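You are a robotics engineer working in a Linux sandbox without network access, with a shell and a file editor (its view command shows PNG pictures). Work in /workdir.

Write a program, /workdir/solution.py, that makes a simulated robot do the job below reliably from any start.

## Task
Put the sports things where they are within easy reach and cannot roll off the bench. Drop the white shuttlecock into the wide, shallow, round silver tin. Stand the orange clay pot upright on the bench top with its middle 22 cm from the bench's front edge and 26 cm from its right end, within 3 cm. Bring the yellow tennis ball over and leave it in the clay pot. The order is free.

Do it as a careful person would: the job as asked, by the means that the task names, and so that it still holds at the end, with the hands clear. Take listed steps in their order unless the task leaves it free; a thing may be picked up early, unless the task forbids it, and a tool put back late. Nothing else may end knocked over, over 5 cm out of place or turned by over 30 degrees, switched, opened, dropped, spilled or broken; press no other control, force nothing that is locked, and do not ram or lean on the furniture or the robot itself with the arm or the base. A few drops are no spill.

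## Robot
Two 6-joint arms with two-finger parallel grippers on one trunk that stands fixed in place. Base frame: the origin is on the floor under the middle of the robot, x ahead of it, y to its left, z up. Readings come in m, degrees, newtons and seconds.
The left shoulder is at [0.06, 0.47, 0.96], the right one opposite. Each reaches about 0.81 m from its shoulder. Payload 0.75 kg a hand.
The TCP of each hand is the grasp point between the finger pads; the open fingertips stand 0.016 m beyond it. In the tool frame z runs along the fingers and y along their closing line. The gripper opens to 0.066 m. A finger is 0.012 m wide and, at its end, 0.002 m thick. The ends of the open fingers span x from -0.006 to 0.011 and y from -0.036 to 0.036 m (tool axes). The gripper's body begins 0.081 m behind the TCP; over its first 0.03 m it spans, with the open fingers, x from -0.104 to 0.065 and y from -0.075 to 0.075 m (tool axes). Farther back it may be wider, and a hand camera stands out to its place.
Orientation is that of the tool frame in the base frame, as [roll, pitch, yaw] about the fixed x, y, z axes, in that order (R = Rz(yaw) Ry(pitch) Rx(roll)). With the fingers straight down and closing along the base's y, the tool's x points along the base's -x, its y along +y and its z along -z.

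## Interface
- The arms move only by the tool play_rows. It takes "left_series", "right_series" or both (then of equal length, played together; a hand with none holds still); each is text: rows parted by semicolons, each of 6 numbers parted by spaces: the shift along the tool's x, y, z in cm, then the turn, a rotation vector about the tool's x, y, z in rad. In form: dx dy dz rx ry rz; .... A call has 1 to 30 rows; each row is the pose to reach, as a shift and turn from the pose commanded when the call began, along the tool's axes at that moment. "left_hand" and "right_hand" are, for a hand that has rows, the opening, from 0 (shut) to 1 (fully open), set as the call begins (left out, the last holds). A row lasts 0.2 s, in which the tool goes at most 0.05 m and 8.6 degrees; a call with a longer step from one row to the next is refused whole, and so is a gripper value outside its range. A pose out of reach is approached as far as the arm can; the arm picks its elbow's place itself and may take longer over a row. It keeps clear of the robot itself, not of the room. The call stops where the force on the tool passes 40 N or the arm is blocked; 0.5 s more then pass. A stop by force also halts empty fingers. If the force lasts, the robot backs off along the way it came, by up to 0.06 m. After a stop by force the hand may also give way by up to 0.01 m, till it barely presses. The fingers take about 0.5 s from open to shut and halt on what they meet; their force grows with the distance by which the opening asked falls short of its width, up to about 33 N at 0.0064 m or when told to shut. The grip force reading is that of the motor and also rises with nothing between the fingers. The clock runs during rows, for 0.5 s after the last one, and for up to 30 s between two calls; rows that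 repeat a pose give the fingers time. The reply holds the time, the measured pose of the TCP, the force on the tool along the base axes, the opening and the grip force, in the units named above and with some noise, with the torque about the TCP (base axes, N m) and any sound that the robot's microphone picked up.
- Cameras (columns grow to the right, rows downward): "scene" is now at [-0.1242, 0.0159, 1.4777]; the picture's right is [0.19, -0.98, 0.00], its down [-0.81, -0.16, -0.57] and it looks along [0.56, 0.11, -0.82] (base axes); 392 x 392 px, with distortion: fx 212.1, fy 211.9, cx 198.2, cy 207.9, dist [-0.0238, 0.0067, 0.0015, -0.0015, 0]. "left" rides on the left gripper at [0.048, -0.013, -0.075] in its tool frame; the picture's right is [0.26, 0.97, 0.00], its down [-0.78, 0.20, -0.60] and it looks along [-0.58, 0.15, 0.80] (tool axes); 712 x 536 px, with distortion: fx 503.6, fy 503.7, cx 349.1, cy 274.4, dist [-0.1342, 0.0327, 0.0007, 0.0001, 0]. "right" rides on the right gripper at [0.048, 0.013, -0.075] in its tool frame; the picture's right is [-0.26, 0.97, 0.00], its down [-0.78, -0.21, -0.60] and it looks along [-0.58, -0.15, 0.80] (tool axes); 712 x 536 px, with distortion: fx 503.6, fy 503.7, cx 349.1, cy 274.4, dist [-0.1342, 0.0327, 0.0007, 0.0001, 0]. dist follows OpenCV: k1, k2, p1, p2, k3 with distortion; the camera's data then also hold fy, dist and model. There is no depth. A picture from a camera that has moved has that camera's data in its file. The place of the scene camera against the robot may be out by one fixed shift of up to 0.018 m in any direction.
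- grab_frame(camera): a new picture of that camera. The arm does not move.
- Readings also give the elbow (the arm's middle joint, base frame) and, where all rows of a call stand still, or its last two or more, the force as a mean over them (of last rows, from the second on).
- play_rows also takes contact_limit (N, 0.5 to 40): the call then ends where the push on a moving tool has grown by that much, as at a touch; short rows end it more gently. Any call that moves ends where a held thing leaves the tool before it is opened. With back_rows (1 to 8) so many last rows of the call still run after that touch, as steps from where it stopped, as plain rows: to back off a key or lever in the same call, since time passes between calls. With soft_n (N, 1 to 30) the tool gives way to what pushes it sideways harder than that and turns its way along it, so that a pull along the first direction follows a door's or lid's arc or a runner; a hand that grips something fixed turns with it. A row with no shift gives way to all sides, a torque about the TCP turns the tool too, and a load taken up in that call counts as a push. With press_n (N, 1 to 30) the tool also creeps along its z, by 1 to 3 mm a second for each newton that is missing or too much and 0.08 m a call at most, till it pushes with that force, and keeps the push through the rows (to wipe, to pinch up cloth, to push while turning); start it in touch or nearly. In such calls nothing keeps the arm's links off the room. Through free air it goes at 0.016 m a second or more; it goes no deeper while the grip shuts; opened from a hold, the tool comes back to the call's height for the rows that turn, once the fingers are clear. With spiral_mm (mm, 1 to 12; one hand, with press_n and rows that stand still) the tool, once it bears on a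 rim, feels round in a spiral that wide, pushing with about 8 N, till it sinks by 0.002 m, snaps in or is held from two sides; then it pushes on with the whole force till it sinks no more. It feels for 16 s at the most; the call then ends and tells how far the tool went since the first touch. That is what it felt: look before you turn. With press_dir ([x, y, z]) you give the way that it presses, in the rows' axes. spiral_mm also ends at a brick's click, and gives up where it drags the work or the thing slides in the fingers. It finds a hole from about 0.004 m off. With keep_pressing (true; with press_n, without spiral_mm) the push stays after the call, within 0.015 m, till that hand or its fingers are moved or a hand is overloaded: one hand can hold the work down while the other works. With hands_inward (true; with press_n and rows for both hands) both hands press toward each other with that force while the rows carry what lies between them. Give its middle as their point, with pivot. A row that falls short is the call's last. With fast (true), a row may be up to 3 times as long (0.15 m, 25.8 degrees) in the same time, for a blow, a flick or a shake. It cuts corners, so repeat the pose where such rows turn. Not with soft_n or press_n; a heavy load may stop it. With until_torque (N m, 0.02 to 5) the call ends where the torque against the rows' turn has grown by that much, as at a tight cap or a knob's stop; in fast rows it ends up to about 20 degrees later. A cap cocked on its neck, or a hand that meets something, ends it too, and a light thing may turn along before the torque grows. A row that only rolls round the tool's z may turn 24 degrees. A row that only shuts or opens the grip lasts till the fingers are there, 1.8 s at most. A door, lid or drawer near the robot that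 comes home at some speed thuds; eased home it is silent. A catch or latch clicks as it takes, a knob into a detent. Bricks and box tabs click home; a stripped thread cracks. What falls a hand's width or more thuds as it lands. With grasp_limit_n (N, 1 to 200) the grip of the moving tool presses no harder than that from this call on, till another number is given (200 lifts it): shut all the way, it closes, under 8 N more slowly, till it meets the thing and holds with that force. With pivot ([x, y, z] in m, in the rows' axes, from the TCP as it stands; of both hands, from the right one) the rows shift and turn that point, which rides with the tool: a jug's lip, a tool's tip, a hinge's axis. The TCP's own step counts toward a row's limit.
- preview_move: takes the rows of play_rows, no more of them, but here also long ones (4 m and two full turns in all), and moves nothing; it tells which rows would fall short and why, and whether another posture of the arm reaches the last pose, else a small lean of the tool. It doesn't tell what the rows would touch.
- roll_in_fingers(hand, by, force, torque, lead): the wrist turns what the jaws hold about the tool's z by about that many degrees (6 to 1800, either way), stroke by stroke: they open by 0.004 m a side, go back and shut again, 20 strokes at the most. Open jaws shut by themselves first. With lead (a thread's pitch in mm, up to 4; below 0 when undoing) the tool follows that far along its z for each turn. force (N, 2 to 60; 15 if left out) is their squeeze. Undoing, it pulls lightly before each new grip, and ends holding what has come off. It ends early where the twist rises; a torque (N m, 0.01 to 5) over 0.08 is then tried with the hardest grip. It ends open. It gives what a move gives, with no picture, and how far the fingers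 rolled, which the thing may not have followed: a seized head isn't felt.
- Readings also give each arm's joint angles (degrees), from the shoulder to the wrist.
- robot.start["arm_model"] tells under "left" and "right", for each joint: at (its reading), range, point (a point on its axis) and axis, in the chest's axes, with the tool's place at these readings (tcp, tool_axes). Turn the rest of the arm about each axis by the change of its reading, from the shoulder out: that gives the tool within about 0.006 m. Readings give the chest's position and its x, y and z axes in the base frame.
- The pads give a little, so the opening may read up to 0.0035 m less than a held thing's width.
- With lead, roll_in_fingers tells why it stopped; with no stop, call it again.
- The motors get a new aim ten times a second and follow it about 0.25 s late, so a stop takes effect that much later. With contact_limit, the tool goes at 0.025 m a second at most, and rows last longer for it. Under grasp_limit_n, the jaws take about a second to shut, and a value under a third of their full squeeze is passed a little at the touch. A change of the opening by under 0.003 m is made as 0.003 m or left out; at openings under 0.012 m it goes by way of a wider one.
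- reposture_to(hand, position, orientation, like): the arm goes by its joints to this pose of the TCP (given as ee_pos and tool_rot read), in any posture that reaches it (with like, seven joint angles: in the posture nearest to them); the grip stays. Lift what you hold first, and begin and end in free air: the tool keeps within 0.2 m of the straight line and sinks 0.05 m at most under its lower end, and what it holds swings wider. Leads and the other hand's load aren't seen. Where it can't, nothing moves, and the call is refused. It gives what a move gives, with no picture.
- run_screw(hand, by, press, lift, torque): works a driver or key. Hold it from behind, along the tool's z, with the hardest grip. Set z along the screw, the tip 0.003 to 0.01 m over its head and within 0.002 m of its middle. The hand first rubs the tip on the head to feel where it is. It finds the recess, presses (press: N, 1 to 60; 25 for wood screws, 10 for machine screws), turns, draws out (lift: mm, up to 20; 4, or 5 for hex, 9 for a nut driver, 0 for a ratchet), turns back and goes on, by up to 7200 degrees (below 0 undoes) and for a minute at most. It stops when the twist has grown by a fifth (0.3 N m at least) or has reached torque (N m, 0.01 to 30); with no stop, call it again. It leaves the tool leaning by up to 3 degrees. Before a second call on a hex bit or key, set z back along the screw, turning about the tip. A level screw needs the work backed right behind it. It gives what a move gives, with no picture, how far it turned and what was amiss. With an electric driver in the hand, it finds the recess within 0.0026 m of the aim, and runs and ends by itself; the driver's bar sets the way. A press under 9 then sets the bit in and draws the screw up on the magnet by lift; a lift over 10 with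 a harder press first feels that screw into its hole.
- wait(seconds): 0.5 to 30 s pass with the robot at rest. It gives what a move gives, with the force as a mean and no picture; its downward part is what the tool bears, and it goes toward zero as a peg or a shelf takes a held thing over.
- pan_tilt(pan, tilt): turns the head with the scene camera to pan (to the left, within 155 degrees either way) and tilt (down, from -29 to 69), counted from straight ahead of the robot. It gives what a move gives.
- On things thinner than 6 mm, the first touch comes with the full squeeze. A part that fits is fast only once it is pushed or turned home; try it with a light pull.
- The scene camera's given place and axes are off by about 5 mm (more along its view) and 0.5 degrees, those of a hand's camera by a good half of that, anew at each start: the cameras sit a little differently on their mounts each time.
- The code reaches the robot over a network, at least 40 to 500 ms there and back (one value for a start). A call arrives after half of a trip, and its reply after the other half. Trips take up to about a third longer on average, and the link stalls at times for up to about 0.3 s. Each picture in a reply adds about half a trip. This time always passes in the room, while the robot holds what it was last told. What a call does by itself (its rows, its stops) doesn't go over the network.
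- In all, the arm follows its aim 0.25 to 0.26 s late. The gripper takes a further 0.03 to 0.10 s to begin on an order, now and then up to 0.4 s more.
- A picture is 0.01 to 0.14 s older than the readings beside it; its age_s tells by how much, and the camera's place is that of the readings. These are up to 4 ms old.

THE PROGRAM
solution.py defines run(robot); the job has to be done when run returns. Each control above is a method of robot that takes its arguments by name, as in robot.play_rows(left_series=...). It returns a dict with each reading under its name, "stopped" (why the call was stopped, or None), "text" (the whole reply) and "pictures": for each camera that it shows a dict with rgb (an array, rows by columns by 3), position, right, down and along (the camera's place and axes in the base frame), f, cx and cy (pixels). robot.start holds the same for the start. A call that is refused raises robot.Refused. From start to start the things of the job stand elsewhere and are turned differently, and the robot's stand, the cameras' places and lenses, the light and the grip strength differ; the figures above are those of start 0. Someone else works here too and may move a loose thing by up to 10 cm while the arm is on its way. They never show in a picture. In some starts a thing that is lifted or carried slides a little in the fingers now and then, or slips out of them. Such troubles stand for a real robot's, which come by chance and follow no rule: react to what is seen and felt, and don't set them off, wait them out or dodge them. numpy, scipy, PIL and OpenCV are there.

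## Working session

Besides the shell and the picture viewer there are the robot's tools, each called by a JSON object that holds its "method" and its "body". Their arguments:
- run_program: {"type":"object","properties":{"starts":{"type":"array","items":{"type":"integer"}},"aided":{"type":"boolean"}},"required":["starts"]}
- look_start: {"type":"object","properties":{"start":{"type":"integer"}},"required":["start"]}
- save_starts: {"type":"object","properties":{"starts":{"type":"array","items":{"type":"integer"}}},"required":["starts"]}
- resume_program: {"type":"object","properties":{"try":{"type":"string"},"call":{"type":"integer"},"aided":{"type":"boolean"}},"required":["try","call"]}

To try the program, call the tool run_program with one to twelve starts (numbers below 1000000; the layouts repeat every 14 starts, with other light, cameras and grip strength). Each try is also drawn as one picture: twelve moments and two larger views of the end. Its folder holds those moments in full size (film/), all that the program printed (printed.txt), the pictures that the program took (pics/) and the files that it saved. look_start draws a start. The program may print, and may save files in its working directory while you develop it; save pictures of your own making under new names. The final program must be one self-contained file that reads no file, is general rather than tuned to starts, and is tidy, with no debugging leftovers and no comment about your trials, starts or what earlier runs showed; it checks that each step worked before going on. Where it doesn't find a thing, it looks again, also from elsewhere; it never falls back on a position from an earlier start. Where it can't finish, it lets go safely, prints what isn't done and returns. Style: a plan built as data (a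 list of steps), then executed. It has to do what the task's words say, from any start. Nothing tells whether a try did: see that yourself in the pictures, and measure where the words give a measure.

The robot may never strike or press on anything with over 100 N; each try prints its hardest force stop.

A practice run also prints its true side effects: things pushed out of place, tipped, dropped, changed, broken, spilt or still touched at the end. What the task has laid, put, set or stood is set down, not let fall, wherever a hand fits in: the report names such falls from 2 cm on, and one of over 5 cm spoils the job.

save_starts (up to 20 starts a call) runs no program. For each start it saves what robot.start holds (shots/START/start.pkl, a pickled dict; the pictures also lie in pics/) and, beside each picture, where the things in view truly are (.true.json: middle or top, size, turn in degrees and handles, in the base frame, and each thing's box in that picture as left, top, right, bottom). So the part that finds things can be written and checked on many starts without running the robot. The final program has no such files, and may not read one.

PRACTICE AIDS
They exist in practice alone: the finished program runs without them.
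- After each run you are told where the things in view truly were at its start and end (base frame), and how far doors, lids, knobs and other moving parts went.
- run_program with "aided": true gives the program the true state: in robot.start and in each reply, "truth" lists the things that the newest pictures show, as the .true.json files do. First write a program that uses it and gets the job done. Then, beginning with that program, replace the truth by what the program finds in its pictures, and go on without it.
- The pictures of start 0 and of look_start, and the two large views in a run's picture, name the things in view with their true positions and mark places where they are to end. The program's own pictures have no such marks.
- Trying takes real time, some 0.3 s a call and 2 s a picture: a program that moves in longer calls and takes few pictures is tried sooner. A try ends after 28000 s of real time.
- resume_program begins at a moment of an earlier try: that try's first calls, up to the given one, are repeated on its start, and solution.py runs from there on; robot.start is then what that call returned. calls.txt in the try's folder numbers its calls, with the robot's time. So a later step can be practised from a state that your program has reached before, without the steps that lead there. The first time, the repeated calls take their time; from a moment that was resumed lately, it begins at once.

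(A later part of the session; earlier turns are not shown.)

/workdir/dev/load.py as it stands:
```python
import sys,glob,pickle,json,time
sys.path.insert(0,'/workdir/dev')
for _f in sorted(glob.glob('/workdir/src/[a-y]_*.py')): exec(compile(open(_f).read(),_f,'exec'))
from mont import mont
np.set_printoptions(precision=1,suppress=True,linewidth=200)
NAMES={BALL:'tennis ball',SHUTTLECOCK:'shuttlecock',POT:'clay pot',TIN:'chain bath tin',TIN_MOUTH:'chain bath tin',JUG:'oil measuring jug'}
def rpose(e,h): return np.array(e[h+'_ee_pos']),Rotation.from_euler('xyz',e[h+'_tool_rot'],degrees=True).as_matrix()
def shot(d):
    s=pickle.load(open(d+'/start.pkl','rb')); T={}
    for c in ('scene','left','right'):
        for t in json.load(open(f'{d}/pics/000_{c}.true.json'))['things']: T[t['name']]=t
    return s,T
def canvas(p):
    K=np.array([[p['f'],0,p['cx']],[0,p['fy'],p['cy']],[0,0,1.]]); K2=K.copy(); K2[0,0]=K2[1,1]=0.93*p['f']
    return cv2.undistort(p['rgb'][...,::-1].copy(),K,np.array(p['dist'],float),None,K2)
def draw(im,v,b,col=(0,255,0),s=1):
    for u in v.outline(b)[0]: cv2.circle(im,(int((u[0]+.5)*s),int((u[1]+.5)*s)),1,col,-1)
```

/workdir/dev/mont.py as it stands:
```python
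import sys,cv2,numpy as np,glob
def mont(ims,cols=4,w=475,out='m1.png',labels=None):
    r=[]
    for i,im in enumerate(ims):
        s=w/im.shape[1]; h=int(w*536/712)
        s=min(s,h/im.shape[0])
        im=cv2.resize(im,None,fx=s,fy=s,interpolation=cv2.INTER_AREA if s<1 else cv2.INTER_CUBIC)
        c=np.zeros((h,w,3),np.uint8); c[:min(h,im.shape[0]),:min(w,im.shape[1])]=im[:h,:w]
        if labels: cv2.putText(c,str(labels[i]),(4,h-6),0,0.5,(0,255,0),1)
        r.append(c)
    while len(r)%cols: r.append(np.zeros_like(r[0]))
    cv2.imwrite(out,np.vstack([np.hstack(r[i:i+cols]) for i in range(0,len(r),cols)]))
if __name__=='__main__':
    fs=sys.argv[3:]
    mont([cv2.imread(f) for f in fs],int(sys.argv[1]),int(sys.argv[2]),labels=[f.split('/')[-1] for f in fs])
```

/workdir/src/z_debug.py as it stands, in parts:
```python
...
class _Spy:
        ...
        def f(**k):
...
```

```bash
cd /workdir; cat > dev/show.py <<'EOF'
exec(open('/workdir/dev/load.py').read())
run=glob.glob(f'/workdir/runs/{int(sys.argv[1]):03d}_*')[0]
log,fits=pickle.load(open(run+'/log.pkl','rb'))
idx=[int(a) for a in sys.argv[4:]] or [i for i,e in enumerate(log) if e[1]!='scene']
ims=[]
for i in idx:
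    im=canvas(log[i][2]); s=1
    if log[i][1]=='scene': s=3; im=cv2.resize(im,None,fx=3,fy=3,interpolation=cv2.INTER_CUBIC)
    F=[f for f in fits if f[0]==i]; seen=set()
    for _,n,px,good in F:
        if not good and n in seen: continue
        seen.add(n)
        for u in px: cv2.circle(im,(int((u[0]+.5)*s),int((u[1]+.5)*s)),1 if s==3 else 2,(0,255,0) if good else (255,0,255),-1)
    if s==3: im=im[330:780,300:900]
    ims.append(im)
mont(ims,int(sys.argv[2]),int(sys.argv[3]),out='/workdir/m1.png',labels=idx)
EOF
python3 dev/show.py 7 6 315; grep -v '^  #' runs/007_start3/trace.txt | grep -v -e 'search' -e inside -e 'lean \[0. 0.\]' -e 'lean \[-0. -0.\]' -e 'lean \[ *-\?0. *-\?0.\]' | cut -c1-150 | head -120
```

```text
> survey
  PIC 0 scene
> attempt shuttlecock into the tin
> pick_up
> approach
  PIC 1 left
    fit shuttlecock   sup 0.98 view 1.00 at [316.9 151.8 902.5] chg [ 1.7 -3.   0.5] lean [ 2.2 -1.4] err [-0.1  1.8  0.5]
      TRUTH shuttlecock [0.254, 0.104, 0.902] tilt 0
  PIC 2 left
PRINT shuttlecock into the tin: the shuttlecock is not where the hand came to take it
> make_safe
> let_go
> survey
  PIC 3 scene
> attempt shuttlecock into the tin
> pick_up
> approach
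  PIC 4 left
    fit shuttlecock   sup 0.99 view 1.00 at [253.3 108.  902.2] chg [-2.   9.1  0.2] lean [-0.9 -0.8] err [-0.7  4.   0.2]
  PIC 5 left
    fit shuttlecock   sup 0.99 view 0.58 at [253.9 103.7 898.7] chg [ 0.7 -4.3 -3.5] lean [-0.6 -0.4] err [-0.1 -0.3 -3.3]
      TRUTH shuttlecock [0.25, 0.106, 0.914] tilt 1
      TRUTH shuttlecock [0.254, 0.103, 0.93] tilt 1
  PIC 6 left
    fit shuttlecock held  sup 0.95 view 0.48 at [253.2 105.2 928.4] chg [-1.9  0.3  1.5] lean [-0.9  0.1] err [-0.8  2.2 -1.6]
> put_down
      TRUTH shuttlecock [0.303, 0.132, 0.944] tilt 1
      TRUTH shuttlecock [0.353, 0.162, 0.964] tilt 3
      TRUTH shuttlecock [0.405, 0.192, 0.976] tilt 3
      TRUTH shuttlecock [0.451, 0.219, 0.98] tilt 2
      TRUTH shuttlecock [0.49, 0.176, 0.986] tilt 1
      TRUTH shuttlecock [0.515, 0.139, 0.992] tilt 1
  PIC 7 left
    fit shuttlecock held  sup 0.57 view 0.55 at [516.  143.7 991. ] chg [2.6 5.1 0.1] lean [ 8.8 -4.6] err [ 1.   4.7 -1. ]
    fit tin's mouth   sup 0.84 view 0.14 at [541.  108.8 890.3] chg [-8.1 -3.8  0.3] lean [ 0.2 -0. ] err [ 4.  -3.2  0.3]
PRINT shuttlecock into the tin: the tin does not show where it was
> make_safe
> put_down
      TRUTH shuttlecock [0.484, 0.183, 0.979] tilt 0
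      TRUTH shuttlecock [0.454, 0.227, 0.993] tilt 1
      TRUTH shuttlecock [0.458, 0.227, 0.952] tilt 3
      TRUTH shuttlecock [0.457, 0.229, 0.935] tilt 1
  PIC 8 left
    fit shuttlecock held  sup 0.73 view 0.53 at [455.9 229.  934.8] chg [-0.3 -5.4  0.3] lean [-6.3  9.4] err [-1.1  0.  -0.2]
      TRUTH shuttlecock [0.461, 0.235, 0.92] tilt 1
  PIC 9 left
    fit shuttlecock held  sup 0.78 view 0.50 at [458.9 234.4 919. ] chg [-0.7  0.3 -0.1] lean [-0.5 -0.9] err [-2.1 -0.6 -0. ]
      TRUTH shuttlecock [0.463, 0.237, 0.904] tilt 1
> let_go
      TRUTH shuttlecock [0.464, 0.234, 0.904] tilt 3
> survey
  PIC 10 scene
> attempt shuttlecock into the tin
> pick_up
> approach
  PIC 11 left
    fit shuttlecock   sup 0.97 view 1.00 at [451.7 233.  906.2] chg [ 2.4 -5.5  4.2] lean [ 3.  -0.3] err [-12.3  -1.    2.2]
  PIC 12 left
    fit shuttlecock   sup 1.00 view 0.64 at [460.2 229.3 904.1] chg [ 8.4 -3.6 -2.1] lean [0.9 1.1] err [-3.8 -4.7  0.1]
      TRUTH shuttlecock [0.463, 0.23, 0.904] tilt 2
      TRUTH shuttlecock [0.462, 0.231, 0.915] tilt 4
      TRUTH shuttlecock [0.463, 0.23, 0.932] tilt 2
  PIC 13 left
    fit shuttlecock held  sup 0.75 view 0.43 at [458.5 228.3 931.6] chg [-1.5 -1.5 -0.1] lean [-1.  -0.5] err [-4.5 -1.7 -0.4]
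> put_down
      TRUTH shuttlecock [0.462, 0.23, 0.992] tilt 2
      TRUTH shuttlecock [0.491, 0.18, 1.009] tilt 1
      TRUTH shuttlecock [0.511, 0.141, 0.991] tilt 2
  PIC 14 left
    fit shuttlecock held  sup 0.52 view 0.50 at [514.1 142.  990.9] chg [ 5.9  2.5 -0. ] lean [ 4.5 -7.5] err [ 2.1  1.  -0.1]
    fit tin's mouth   sup 0.93 view 0.30 at [536.1 106.7 893.4] chg [-7.8 -6.8  3.4] lean [-0.4  0.4] err [-0.9 -5.3  3.4]
      TRUTH shuttlecock [0.54, 0.11, 0.994] tilt 2
      TRUTH shuttlecock [0.544, 0.106, 0.936] tilt 1
      TRUTH shuttlecock [0.54, 0.109, 0.925] tilt 2
  PIC 15 left
      TRUTH shuttlecock [0.543, 0.108, 0.921] tilt 2
      TRUTH shuttlecock [0.541, 0.109, 0.917] tilt 2
> let_go
      TRUTH shuttlecock [0.539, 0.113, 0.906] tilt 0
> survey
  PIC 16 scene
> attempt clay pot onto its mark
> pick_up
> approach
  PIC 17 right
    fit clay pot   sup 0.99 view 0.76 at [ 488.4 -314.4  913.4] chg [-3.  -4.6  5.9] lean [4.2 0.3] err [-2.6  1.6  6.4]
  PIC 18 right
    fit clay pot   sup 1.00 view 0.29 at [ 491.4 -313.   913.3] chg [ 3.   1.4 -0.1] lean [-0.3 -0.2] err [0.4 3.  6.3]
      TRUTH clay pot [0.485, -0.319, 0.908] tilt 0
      TRUTH clay pot [0.483, -0.322, 0.922] tilt 4
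      TRUTH clay pot [0.486, -0.321, 0.926] tilt 4
      TRUTH clay pot [0.488, -0.32, 0.928] tilt 4
  PIC 19 right
> put_down
      TRUTH clay pot [0.467, -0.268, 0.93] tilt 5
      TRUTH clay pot [0.437, -0.218, 0.929] tilt 6
      TRUTH clay pot [0.405, -0.146, 0.933] tilt 5
      TRUTH clay pot [0.406, -0.143, 0.927] tilt 5
  PIC 20 right
      TRUTH clay pot [0.404, -0.143, 0.912] tilt 4
  PIC 21 right
      TRUTH clay pot [0.406, -0.145, 0.908] tilt 0
> let_go
> survey
  PIC 22 scene
> attempt tennis ball into the clay pot
> pick_up
> approach
  PIC 23 right
    fit tennis ball   sup 1.00 view 1.00 at [364.3   3.4 897.7] chg [-1.2 -2.6  4.7] lean [ 0.5 -0. ] err [-9.7 -3.6  4.7]
  PIC 24 right
    fit tennis ball   sup 1.00 view 1.00 at [368.7   5.2 899.4] chg [4.3 1.8 1.7] lean [-0.3  0.1] err [-5.3 -1.8  6.4]
  PIC 25 right
    fit tennis ball   sup 1.00 view 0.97 at [370.6   5.8 899.5] chg [1.9 0.6 0.1] lean [-0.2  0.2] err [-3.4 -1.2  6.5]
  PIC 26 right
    fit tennis ball   sup 1.00 view 0.89 at [370.6   6.  899.7] chg [-0.   0.2  0.2] lean [-0.1  0.1] err [-3.4 -1.   6.7]
      TRUTH tennis ball [0.376, 0.007, 0.893] tilt 4
      TRUTH tennis ball [0.374, 0.008, 0.893] tilt 19
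      TRUTH tennis ball [0.371, 0.007, 0.909] tilt 19
      TRUTH tennis ball [0.371, 0.009, 0.916] tilt 19
```

View /workdir/m1.png

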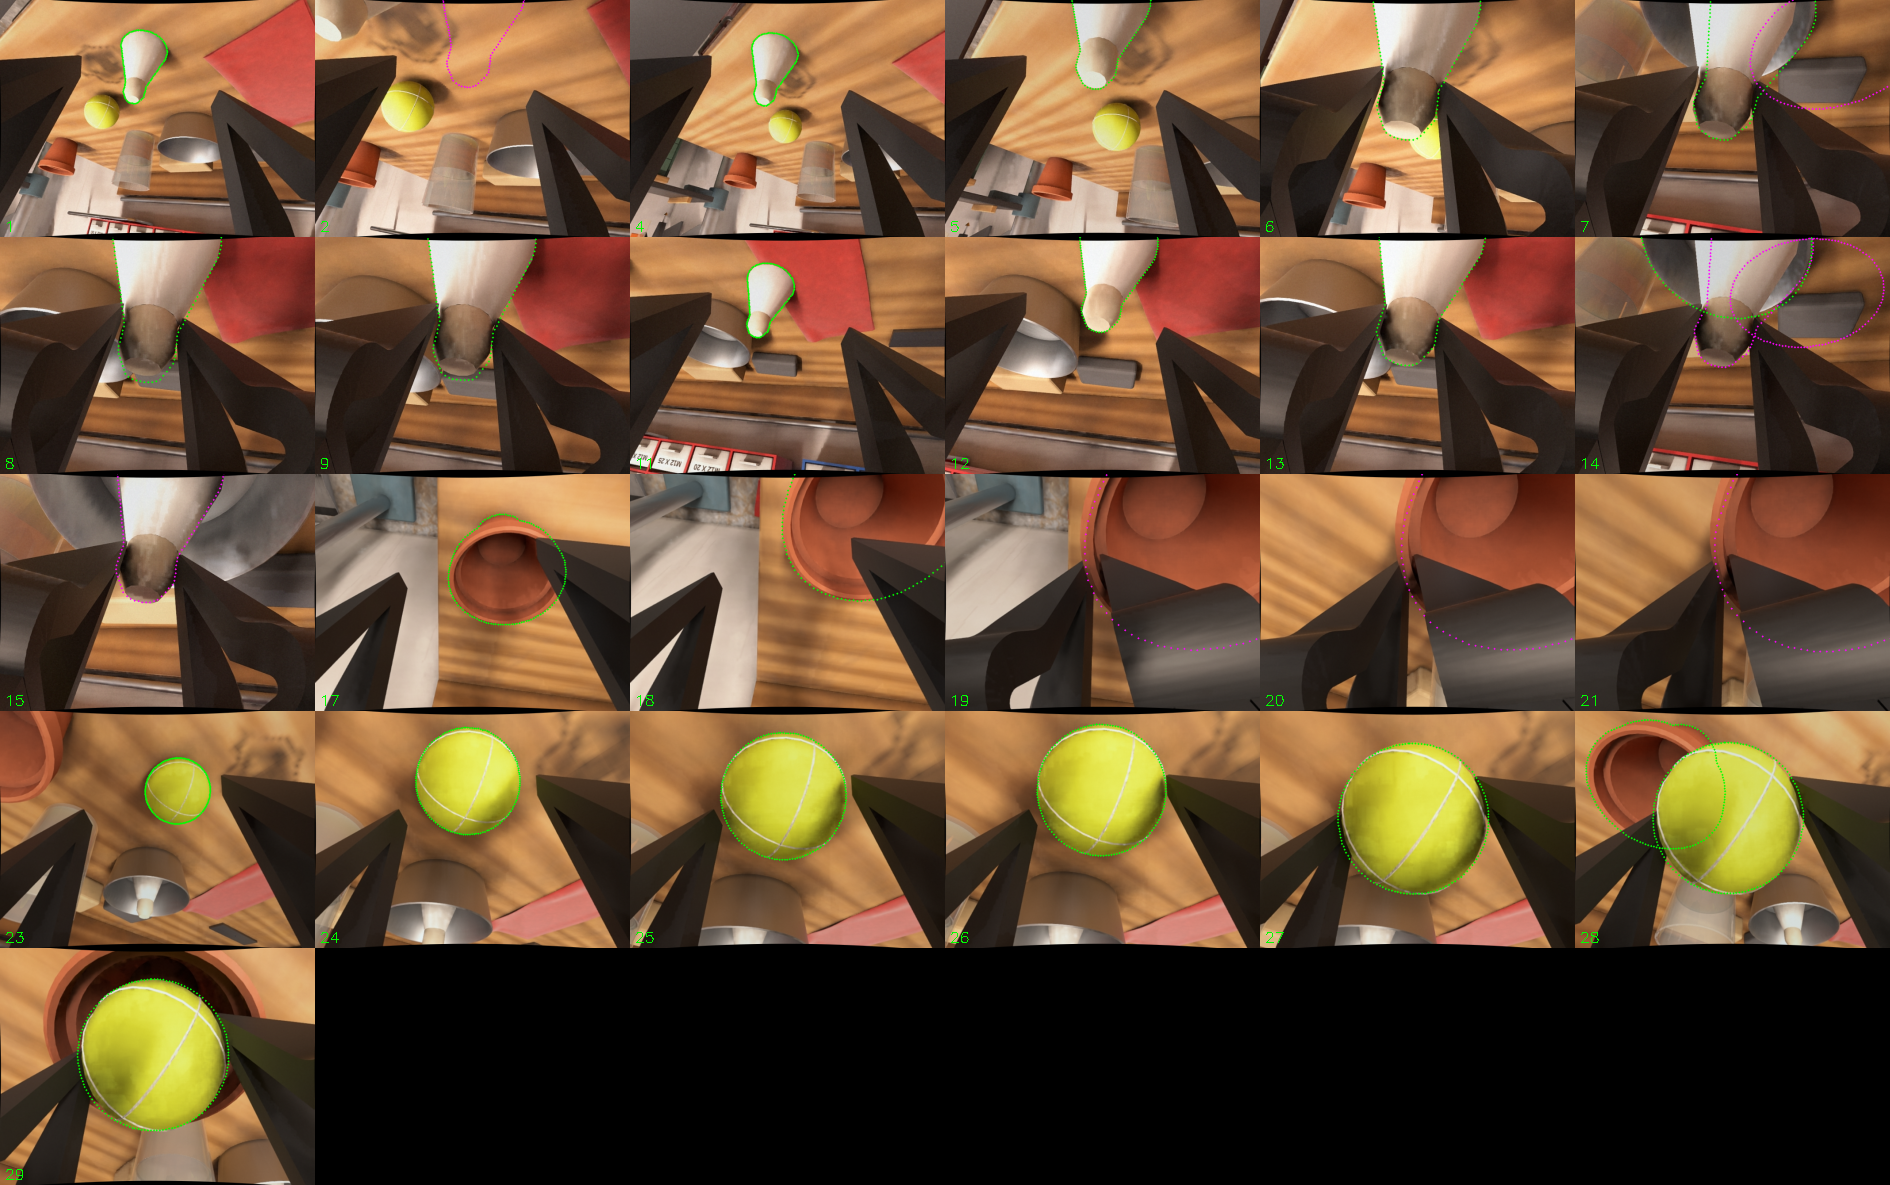

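```bash
cd /workdir; awk '/PIC 18 right/,/let_go/' runs/007_start3/trace.txt | cut -c1-140 | head -32; echo ......; awk '/PIC 23 right/,0' runs/007_start3/trace.txt | cut -c1-150
```

```text
  PIC 18 right
    fit clay pot   sup 1.00 view 0.29 at [ 491.4 -313.   913.3] chg [ 3.   1.4 -0.1] lean [-0.3 -0.2] err [0.4 3.  6.3]
  #67 t160 r n11 d [-3.1  0.3 44.2] p [ 511.5 -359.6  966.3] F [4.4, 1.2, 6.8] w 0.0659 0.0 
  #68 t161 r n3 d [4.6 1.1 4.4] p [ 507.4 -360.8  959.9] F [6.7, 1.0, 6.3] w 0.0659 0.1 
  #69 t164 r n6 d [0. 0. 0.] p [ 507.1 -360.4  959.6] F [3.0, 0.8, 6.3] w 0.0059 33.3 
      TRUTH clay pot [0.485, -0.319, 0.908] tilt 0
  #70 t166 r n8 d [  0.1   0.  -28. ] p [ 504.3 -361.5  976.7] F [-12.9, -2.6, -9.1] w 0.0056 33.2 
      TRUTH clay pot [0.483, -0.322, 0.922] tilt 4
  #71 t167 r n4 d [ -2.7   0.2 -11. ] p [ 507.1 -360.3  981.1] F [-5.8, -1.2, -10.8] w 0.0056 33.0 
      TRUTH clay pot [0.486, -0.321, 0.926] tilt 4
  #72 t168 r n3 d [ 0.2 -0.1 -6.5] p [ 507.8 -360.1  982.9] F [4.1, 0.8, -9.2] w 0.0056 32.6 
      TRUTH clay pot [0.488, -0.32, 0.928] tilt 4
  PIC 19 right
    fit clay pot held  sup 0.00 view 0.17 at [ 491.5 -312.7  936.8] chg [0. 0. 0.] lean [0. 0.] err [3.5 7.3 8.8]
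> put_down
  #73 t171 r n6 d [ 2.3 60.   0.6] p [ 490.3 -304.6  985.7] F [22.2, 8.5, 1.6] w 0.0056 32.9 
      TRUTH clay pot [0.467, -0.268, 0.93] tilt 5
  #74 t173 r n6 d [-4.  59.8  1.3] p [ 465.  -249.6  987.7] F [-9.0, -5.5, -10.3] w 0.0052 33.3 
      TRUTH clay pot [0.437, -0.218, 0.929] tilt 6
  #75 t175 r n8 d [-20.3  80.5   4.9] p [ 436.9 -172.9  992.2] F [-17.7, -14.3, -9.6] w 0.0048 33.3 
      TRUTH clay pot [0.405, -0.146, 0.933] tilt 5
  #76 t176 r n2 d [-1.4  0.9 10.2] p [ 438.5 -169.7  985.8] F [-3.2, -3.6, 0.2] w 0.0048 33.2 
      TRUTH clay pot [0.406, -0.143, 0.927] tilt 5
  PIC 20 right
    fit clay pot held  sup 0.00 view 0.17 at [ 404.2 -133.7  939.2] chg [0. 0. 0.] lean [0. 0.] err [-1.8  9.3 12.2]
  #77 t178 r n5 d [ 2.1 -0.4 17.7] p [ 437.6 -169.1  970. ] F [2.6, 3.2, 4.6] w 0.0048 32.5 
      TRUTH clay pot [0.404, -0.143, 0.912] tilt 4
  PIC 21 right
    fit clay pot held  sup 0.00 view 0.17 at [ 402.6 -133.3  923.8] chg [0. 0. 0.] lean [0. 0.] err [-1.4  9.7 12.8]
  #78 t180 r n5 d [ 1.8 -1.5 16. ] p [ 442.7 -172.9  962. ] F [12.7, 7.0, 14.5] w 0.0052 32.8 
      TRUTH clay pot [0.406, -0.145, 0.908] tilt 0
  #79 t181 r n4 d [2.8 4.8 7.9] p [ 442.6 -173.   961.7] F [19.3, 9.6, 23.9] w 0.0052 32.4 
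......
  PIC 23 right
    search tennis ball [365.5   6. ] 0.79
    fit tennis ball   sup 1.00 view 1.00 at [364.3   3.4 897.7] chg [-1.2 -2.6  4.7] lean [ 0.5 -0. ] err [-9.7 -3.6  4.7]
  #87 t206 r n7 d [-41.7   6.9  71.3] p [359.2  -3.3 950.2] F [-14.2, -21.1, -5.3] w 0.0659 0.0 
  PIC 24 right
    fit tennis ball   sup 1.00 view 1.00 at [368.7   5.2 899.4] chg [4.3 1.8 1.7] lean [-0.3  0.1] err [-5.3 -1.8  6.4]
  #88 t208 r n6 d [-3.4 -3.3 22.2] p [364.4   3.  931.4] F [-6.4, -8.6, 2.0] w 0.0659 0.0 
  #89 t209 r n2 d [ 1.5 -2.4  2.2] p [367.2   2.7 930.6] F [4.6, 5.7, 6.7] w 0.0659 0.1 
  #90 t210 r n2 d [2.6 0.1 1.2] p [365.8   0.8 926.3] F [2.9, 4.8, 3.9] w 0.0659 0.1 
  #91 t211 r n2 d [-0.5 -0.  -2.6] p [365.6   0.4 926. ] F [0.5, -0.1, 2.1] w 0.0659 0.0 
  PIC 25 right
    fit tennis ball   sup 1.00 view 0.97 at [370.6   5.8 899.5] chg [1.9 0.6 0.1] lean [-0.2  0.2] err [-3.4 -1.2  6.5]
  #92 t213 r n2 d [-2.5 -1.3  1.3] p [367.2  -0.3 927.2] F [-8.0, -12.4, 0.9] w 0.0659 0.0 
  #93 t214 r n2 d [-2.   0.5  2.5] p [368.3   0.1 924.3] F [-13.0, -19.8, -2.4] w 0.0659 0.1 
  #94 t215 r n2 d [-1.6  1.2 -0.6] p [369.1   1.8 925.3] F [-12.7, -20.5, -2.3] w 0.0659 0.1 
  PIC 26 right
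    fit tennis ball   sup 1.00 view 0.89 at [370.6   6.  899.7] chg [-0.   0.2  0.2] lean [-0.1  0.1] err [-3.4 -1.   6.7]
  #95 t217 r n5 d [ 0.2  1.1 17.9] p [373.7   7.9 915.4] F [2.2, 0.3, 6.3] w 0.0659 0.1 
      TRUTH tennis ball [0.376, 0.007, 0.893] tilt 4
  #96 t218 r n3 d [6.2 1.6 6.7] p [369.8   4.2 904.5] F [-4.1, -9.6, 1.6] w 0.0659 0.1 
      TRUTH tennis ball [0.374, 0.008, 0.893] tilt 19
  #97 t219 r n2 d [-1.   0.3 -3. ] p [369.    3.6 903.8] F [1.8, 0.9, 3.2] w 0.0659 0.0 
  #98 t221 r n6 d [0. 0. 0.] p [367.7   4.5 903.6] F [0.1, -1.3, 3.2] w 0.0607 20.2 
  #99 t223 r n8 d [ -4.5   0.  -27.6] p [366.3   2.9 919.6] F [-8.2, -13.8, -6.8] w 0.0607 19.8 
      TRUTH tennis ball [0.371, 0.007, 0.909] tilt 19
  #100 t225 r n4 d [ -3.8  -0.3 -11.6] p [366.5   3.5 922.1] F [-3.1, -4.3, -7.4] w 0.0607 19.8 
  #101 t226 r n4 d [-2.8 -0.5 -9.2] p [367.1   5.5 927.4] F [-1.2, -1.7, -10.2] w 0.0607 20.0 
      TRUTH tennis ball [0.371, 0.009, 0.916] tilt 19
  PIC 27 right
    fit tennis ball held  sup 0.99 view 0.68 at [369.8   9.1 922.6] chg [-0.1  2.2 -0.9] lean [-2.   2.3] err [-1.2  0.1  6.6]
> put_down
  #102 t229 r n6 d [ 41.9   4.1 -42.8] p [340.3 -31.3 969. ] F [14.1, 19.9, 1.1] w 0.0607 19.4 
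      TRUTH tennis ball [0.345, -0.028, 0.958] tilt 19
  #103 t230 r n6 d [ 50.8   1.  -39.7] p [ 306.   -74.  1004.7] F [12.1, 18.7, 2.1] w 0.0607 20.2 
      TRUTH tennis ball [0.312, -0.072, 0.994] tilt 19
  #104 t232 r n5 d [ -5.8 -50.3 -16.5] p [ 341.5 -107.1 1024.4] F [-5.6, -7.6, -9.6] w 0.0607 19.7 
      TRUTH tennis ball [0.348, -0.106, 1.014] tilt 20
  #105 t233 r n2 d [-4.8 -1.5  3. ] p [ 345.3 -105.8 1030.1] F [-12.9, -15.5, -8.5] w 0.0607 19.6 
      TRUTH tennis ball [0.351, -0.104, 1.02] tilt 20
  #106 t234 r n2 d [-1.   0.1  8.7] p [ 346.4 -105.6 1025. ] F [-6.4, -8.4, -1.9] w 0.0607 20.2 
      TRUTH tennis ball [0.353, -0.104, 1.015] tilt 20
  PIC 28 right
    fit tennis ball held  sup 0.99 view 0.67 at [ 349.3 -103.2 1019.7] chg [-0.1  0.1  0.1] lean [ 0.3 -0.5] err [-3.7  0.8  4.7]
    search clay pot [ 396.8 -159. ] 0.69
    fit clay pot   sup 1.00 view 0.49 at [ 399.1 -144.6  913.7] chg [ 2.3 14.4  6.2] lean [-0.5  2. ] err [-6.9  0.4  6.7]
  #107 t236 r n6 d [ -7.3 -64.4  -2.4] p [ 396.3 -147.  1025.5] F [-14.3, -13.2, -8.6] w 0.0607 19.9 
      TRUTH tennis ball [0.402, -0.146, 1.016] tilt 20
  #108 t240 r n14 d [-0.1  0.  56.3] p [ 398.1 -145.2  973.4] F [3.4, 3.0, 5.9] w 0.0607 19.7 
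      TRUTH tennis ball [0.403, -0.144, 0.964] tilt 20
  #109 t241 r n3 d [ 2.6 -0.   4.2] p [ 396.6 -146.3  969.5] F [3.4, 2.2, 6.3] w 0.0607 20.0 
      TRUTH tennis ball [0.402, -0.145, 0.96] tilt 20
  PIC 29 right
    fit tennis ball held  sup 0.99 view 0.68 at [ 399.5 -144.   964.4] chg [ 0.1 -0.1  0.3] lean [-0.1 -1.3] err [-2.5  1.   4.4]
  #110 t243 r n5 d [ 0.8 -0.1 14.3] p [ 396.2 -147.2  955.9] F [-4.7, -2.8, 3.4] w 0.0603 19.9 
      TRUTH tennis ball [0.402, -0.146, 0.946] tilt 20
> let_go
  #111 t245 r n6 d [0. 0. 0.] p [ 396.6 -147.8  955.3] F [3.2, 3.6, 6.0] w 0.0659 0.0 
      TRUTH tennis ball [0.404, -0.143, 0.898] tilt 28
  #112 t248 r n10 d [  0.    0.1 -40. ] p [ 394.8 -149.4  981.4] F [-5.8, -6.8, -8.8] w 0.0659 0.0 
  #113 t250 r n5 d [ -2.   -0.2 -14. ] p [ 396.9 -147.2  988.9] F [-2.1, -2.6, -9.0] w 0.0659 0.0 
  #114 t251 r n6 d [  1.8  -0.5 -66.4] p [ 396.8 -147.8 1054.6] F [-2.2, -2.2, -10.0] w 0.0659 0.2 
  #115 t253 r n6 d [0. 0. 0.] p [ 397.  -147.6 1055.6] F [-0.3, -0.9, -8.1] w 0.0659 0.0 
> survey
  #116 t257 r n13 d [302.  -60.6 -95.4] p [ 218.9 -402.6 1154.4] F [8.2, 6.0, 8.5] w 0.0659 0.1 
  PIC 30 scene
    search tin's mouth [549.2 112.3] 0.68
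    fit tin's mouth   sup 0.86 view 1.00 at [549.1 112.8 890. ] chg [-0.1  0.4  0. ] lean [0. 0.] err [12.1  0.8  0. ]
    search clay pot [ 409.2 -143.7] 0.44
    fit clay pot   sup 1.00 view 1.00 at [ 411.7 -145.4  907.5] chg [ 2.5 -1.7  0. ] lean [0. 0.] err [ 8.7 -2.4  0.5]
    search jug [565.2 -43.7] 0.57
    fit jug   sup 0.99 view 1.00 at [559.1 -43.4 925. ] chg [-6.1  0.3  0. ] lean [0. 0.] err [19.1 -1.4  0. ]
    search shuttlecock [565.2 116.3] 0.62
    fit shuttlecock   sup 0.31 view 1.00 at [569.4 101.3 902. ] chg [  4.2 -15.1   0. ] lean [0. 0.] err [ 30.4 -11.7  -4. ]
    fit shuttlecock  LYING sup 0.57 view 1.00 at [564.5  83.8 880.9] chg [ -0.7 -32.5   0. ] lean [0. 0.] err [ 25.5 -29.2 -25.1]
    fit shuttlecock  LYING sup 0.59 view 1.00 at [584.2  76.  880.9] chg [ 19.  -40.3   0. ] lean [0. 0.] err [ 45.2 -37.  -25.1]
    fit shuttlecock  LYING sup 0.60 view 1.00 at [551.  140.5 880.9] chg [-14.2  24.2   0. ] lean [0. 0.] err [ 12.   27.5 -25.1]
    fit shuttlecock  LYING sup 0.64 view 1.00 at [550.3 139.3 880.9] chg [-14.9  23.    0. ] lean [0. 0.] err [ 11.3  26.3 -25.1]
    fit shuttlecock  LYING sup 0.60 view 1.00 at [550.  138.1 880.9] chg [-15.2  21.8   0. ] lean [0. 0.] err [ 11.   25.1 -25.1]
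    search tennis ball [ 457.2 -159.7] 0.37
    fit tennis ball   sup 0.68 view 1.00 at [ 460.9 -163.5  893. ] chg [ 3.7 -3.8  0. ] lean [0. 0.] err [ 57.9 -21.5  -5. ]
    inside shuttlecock True
    inside tennis ball True
PRINT All done.
```

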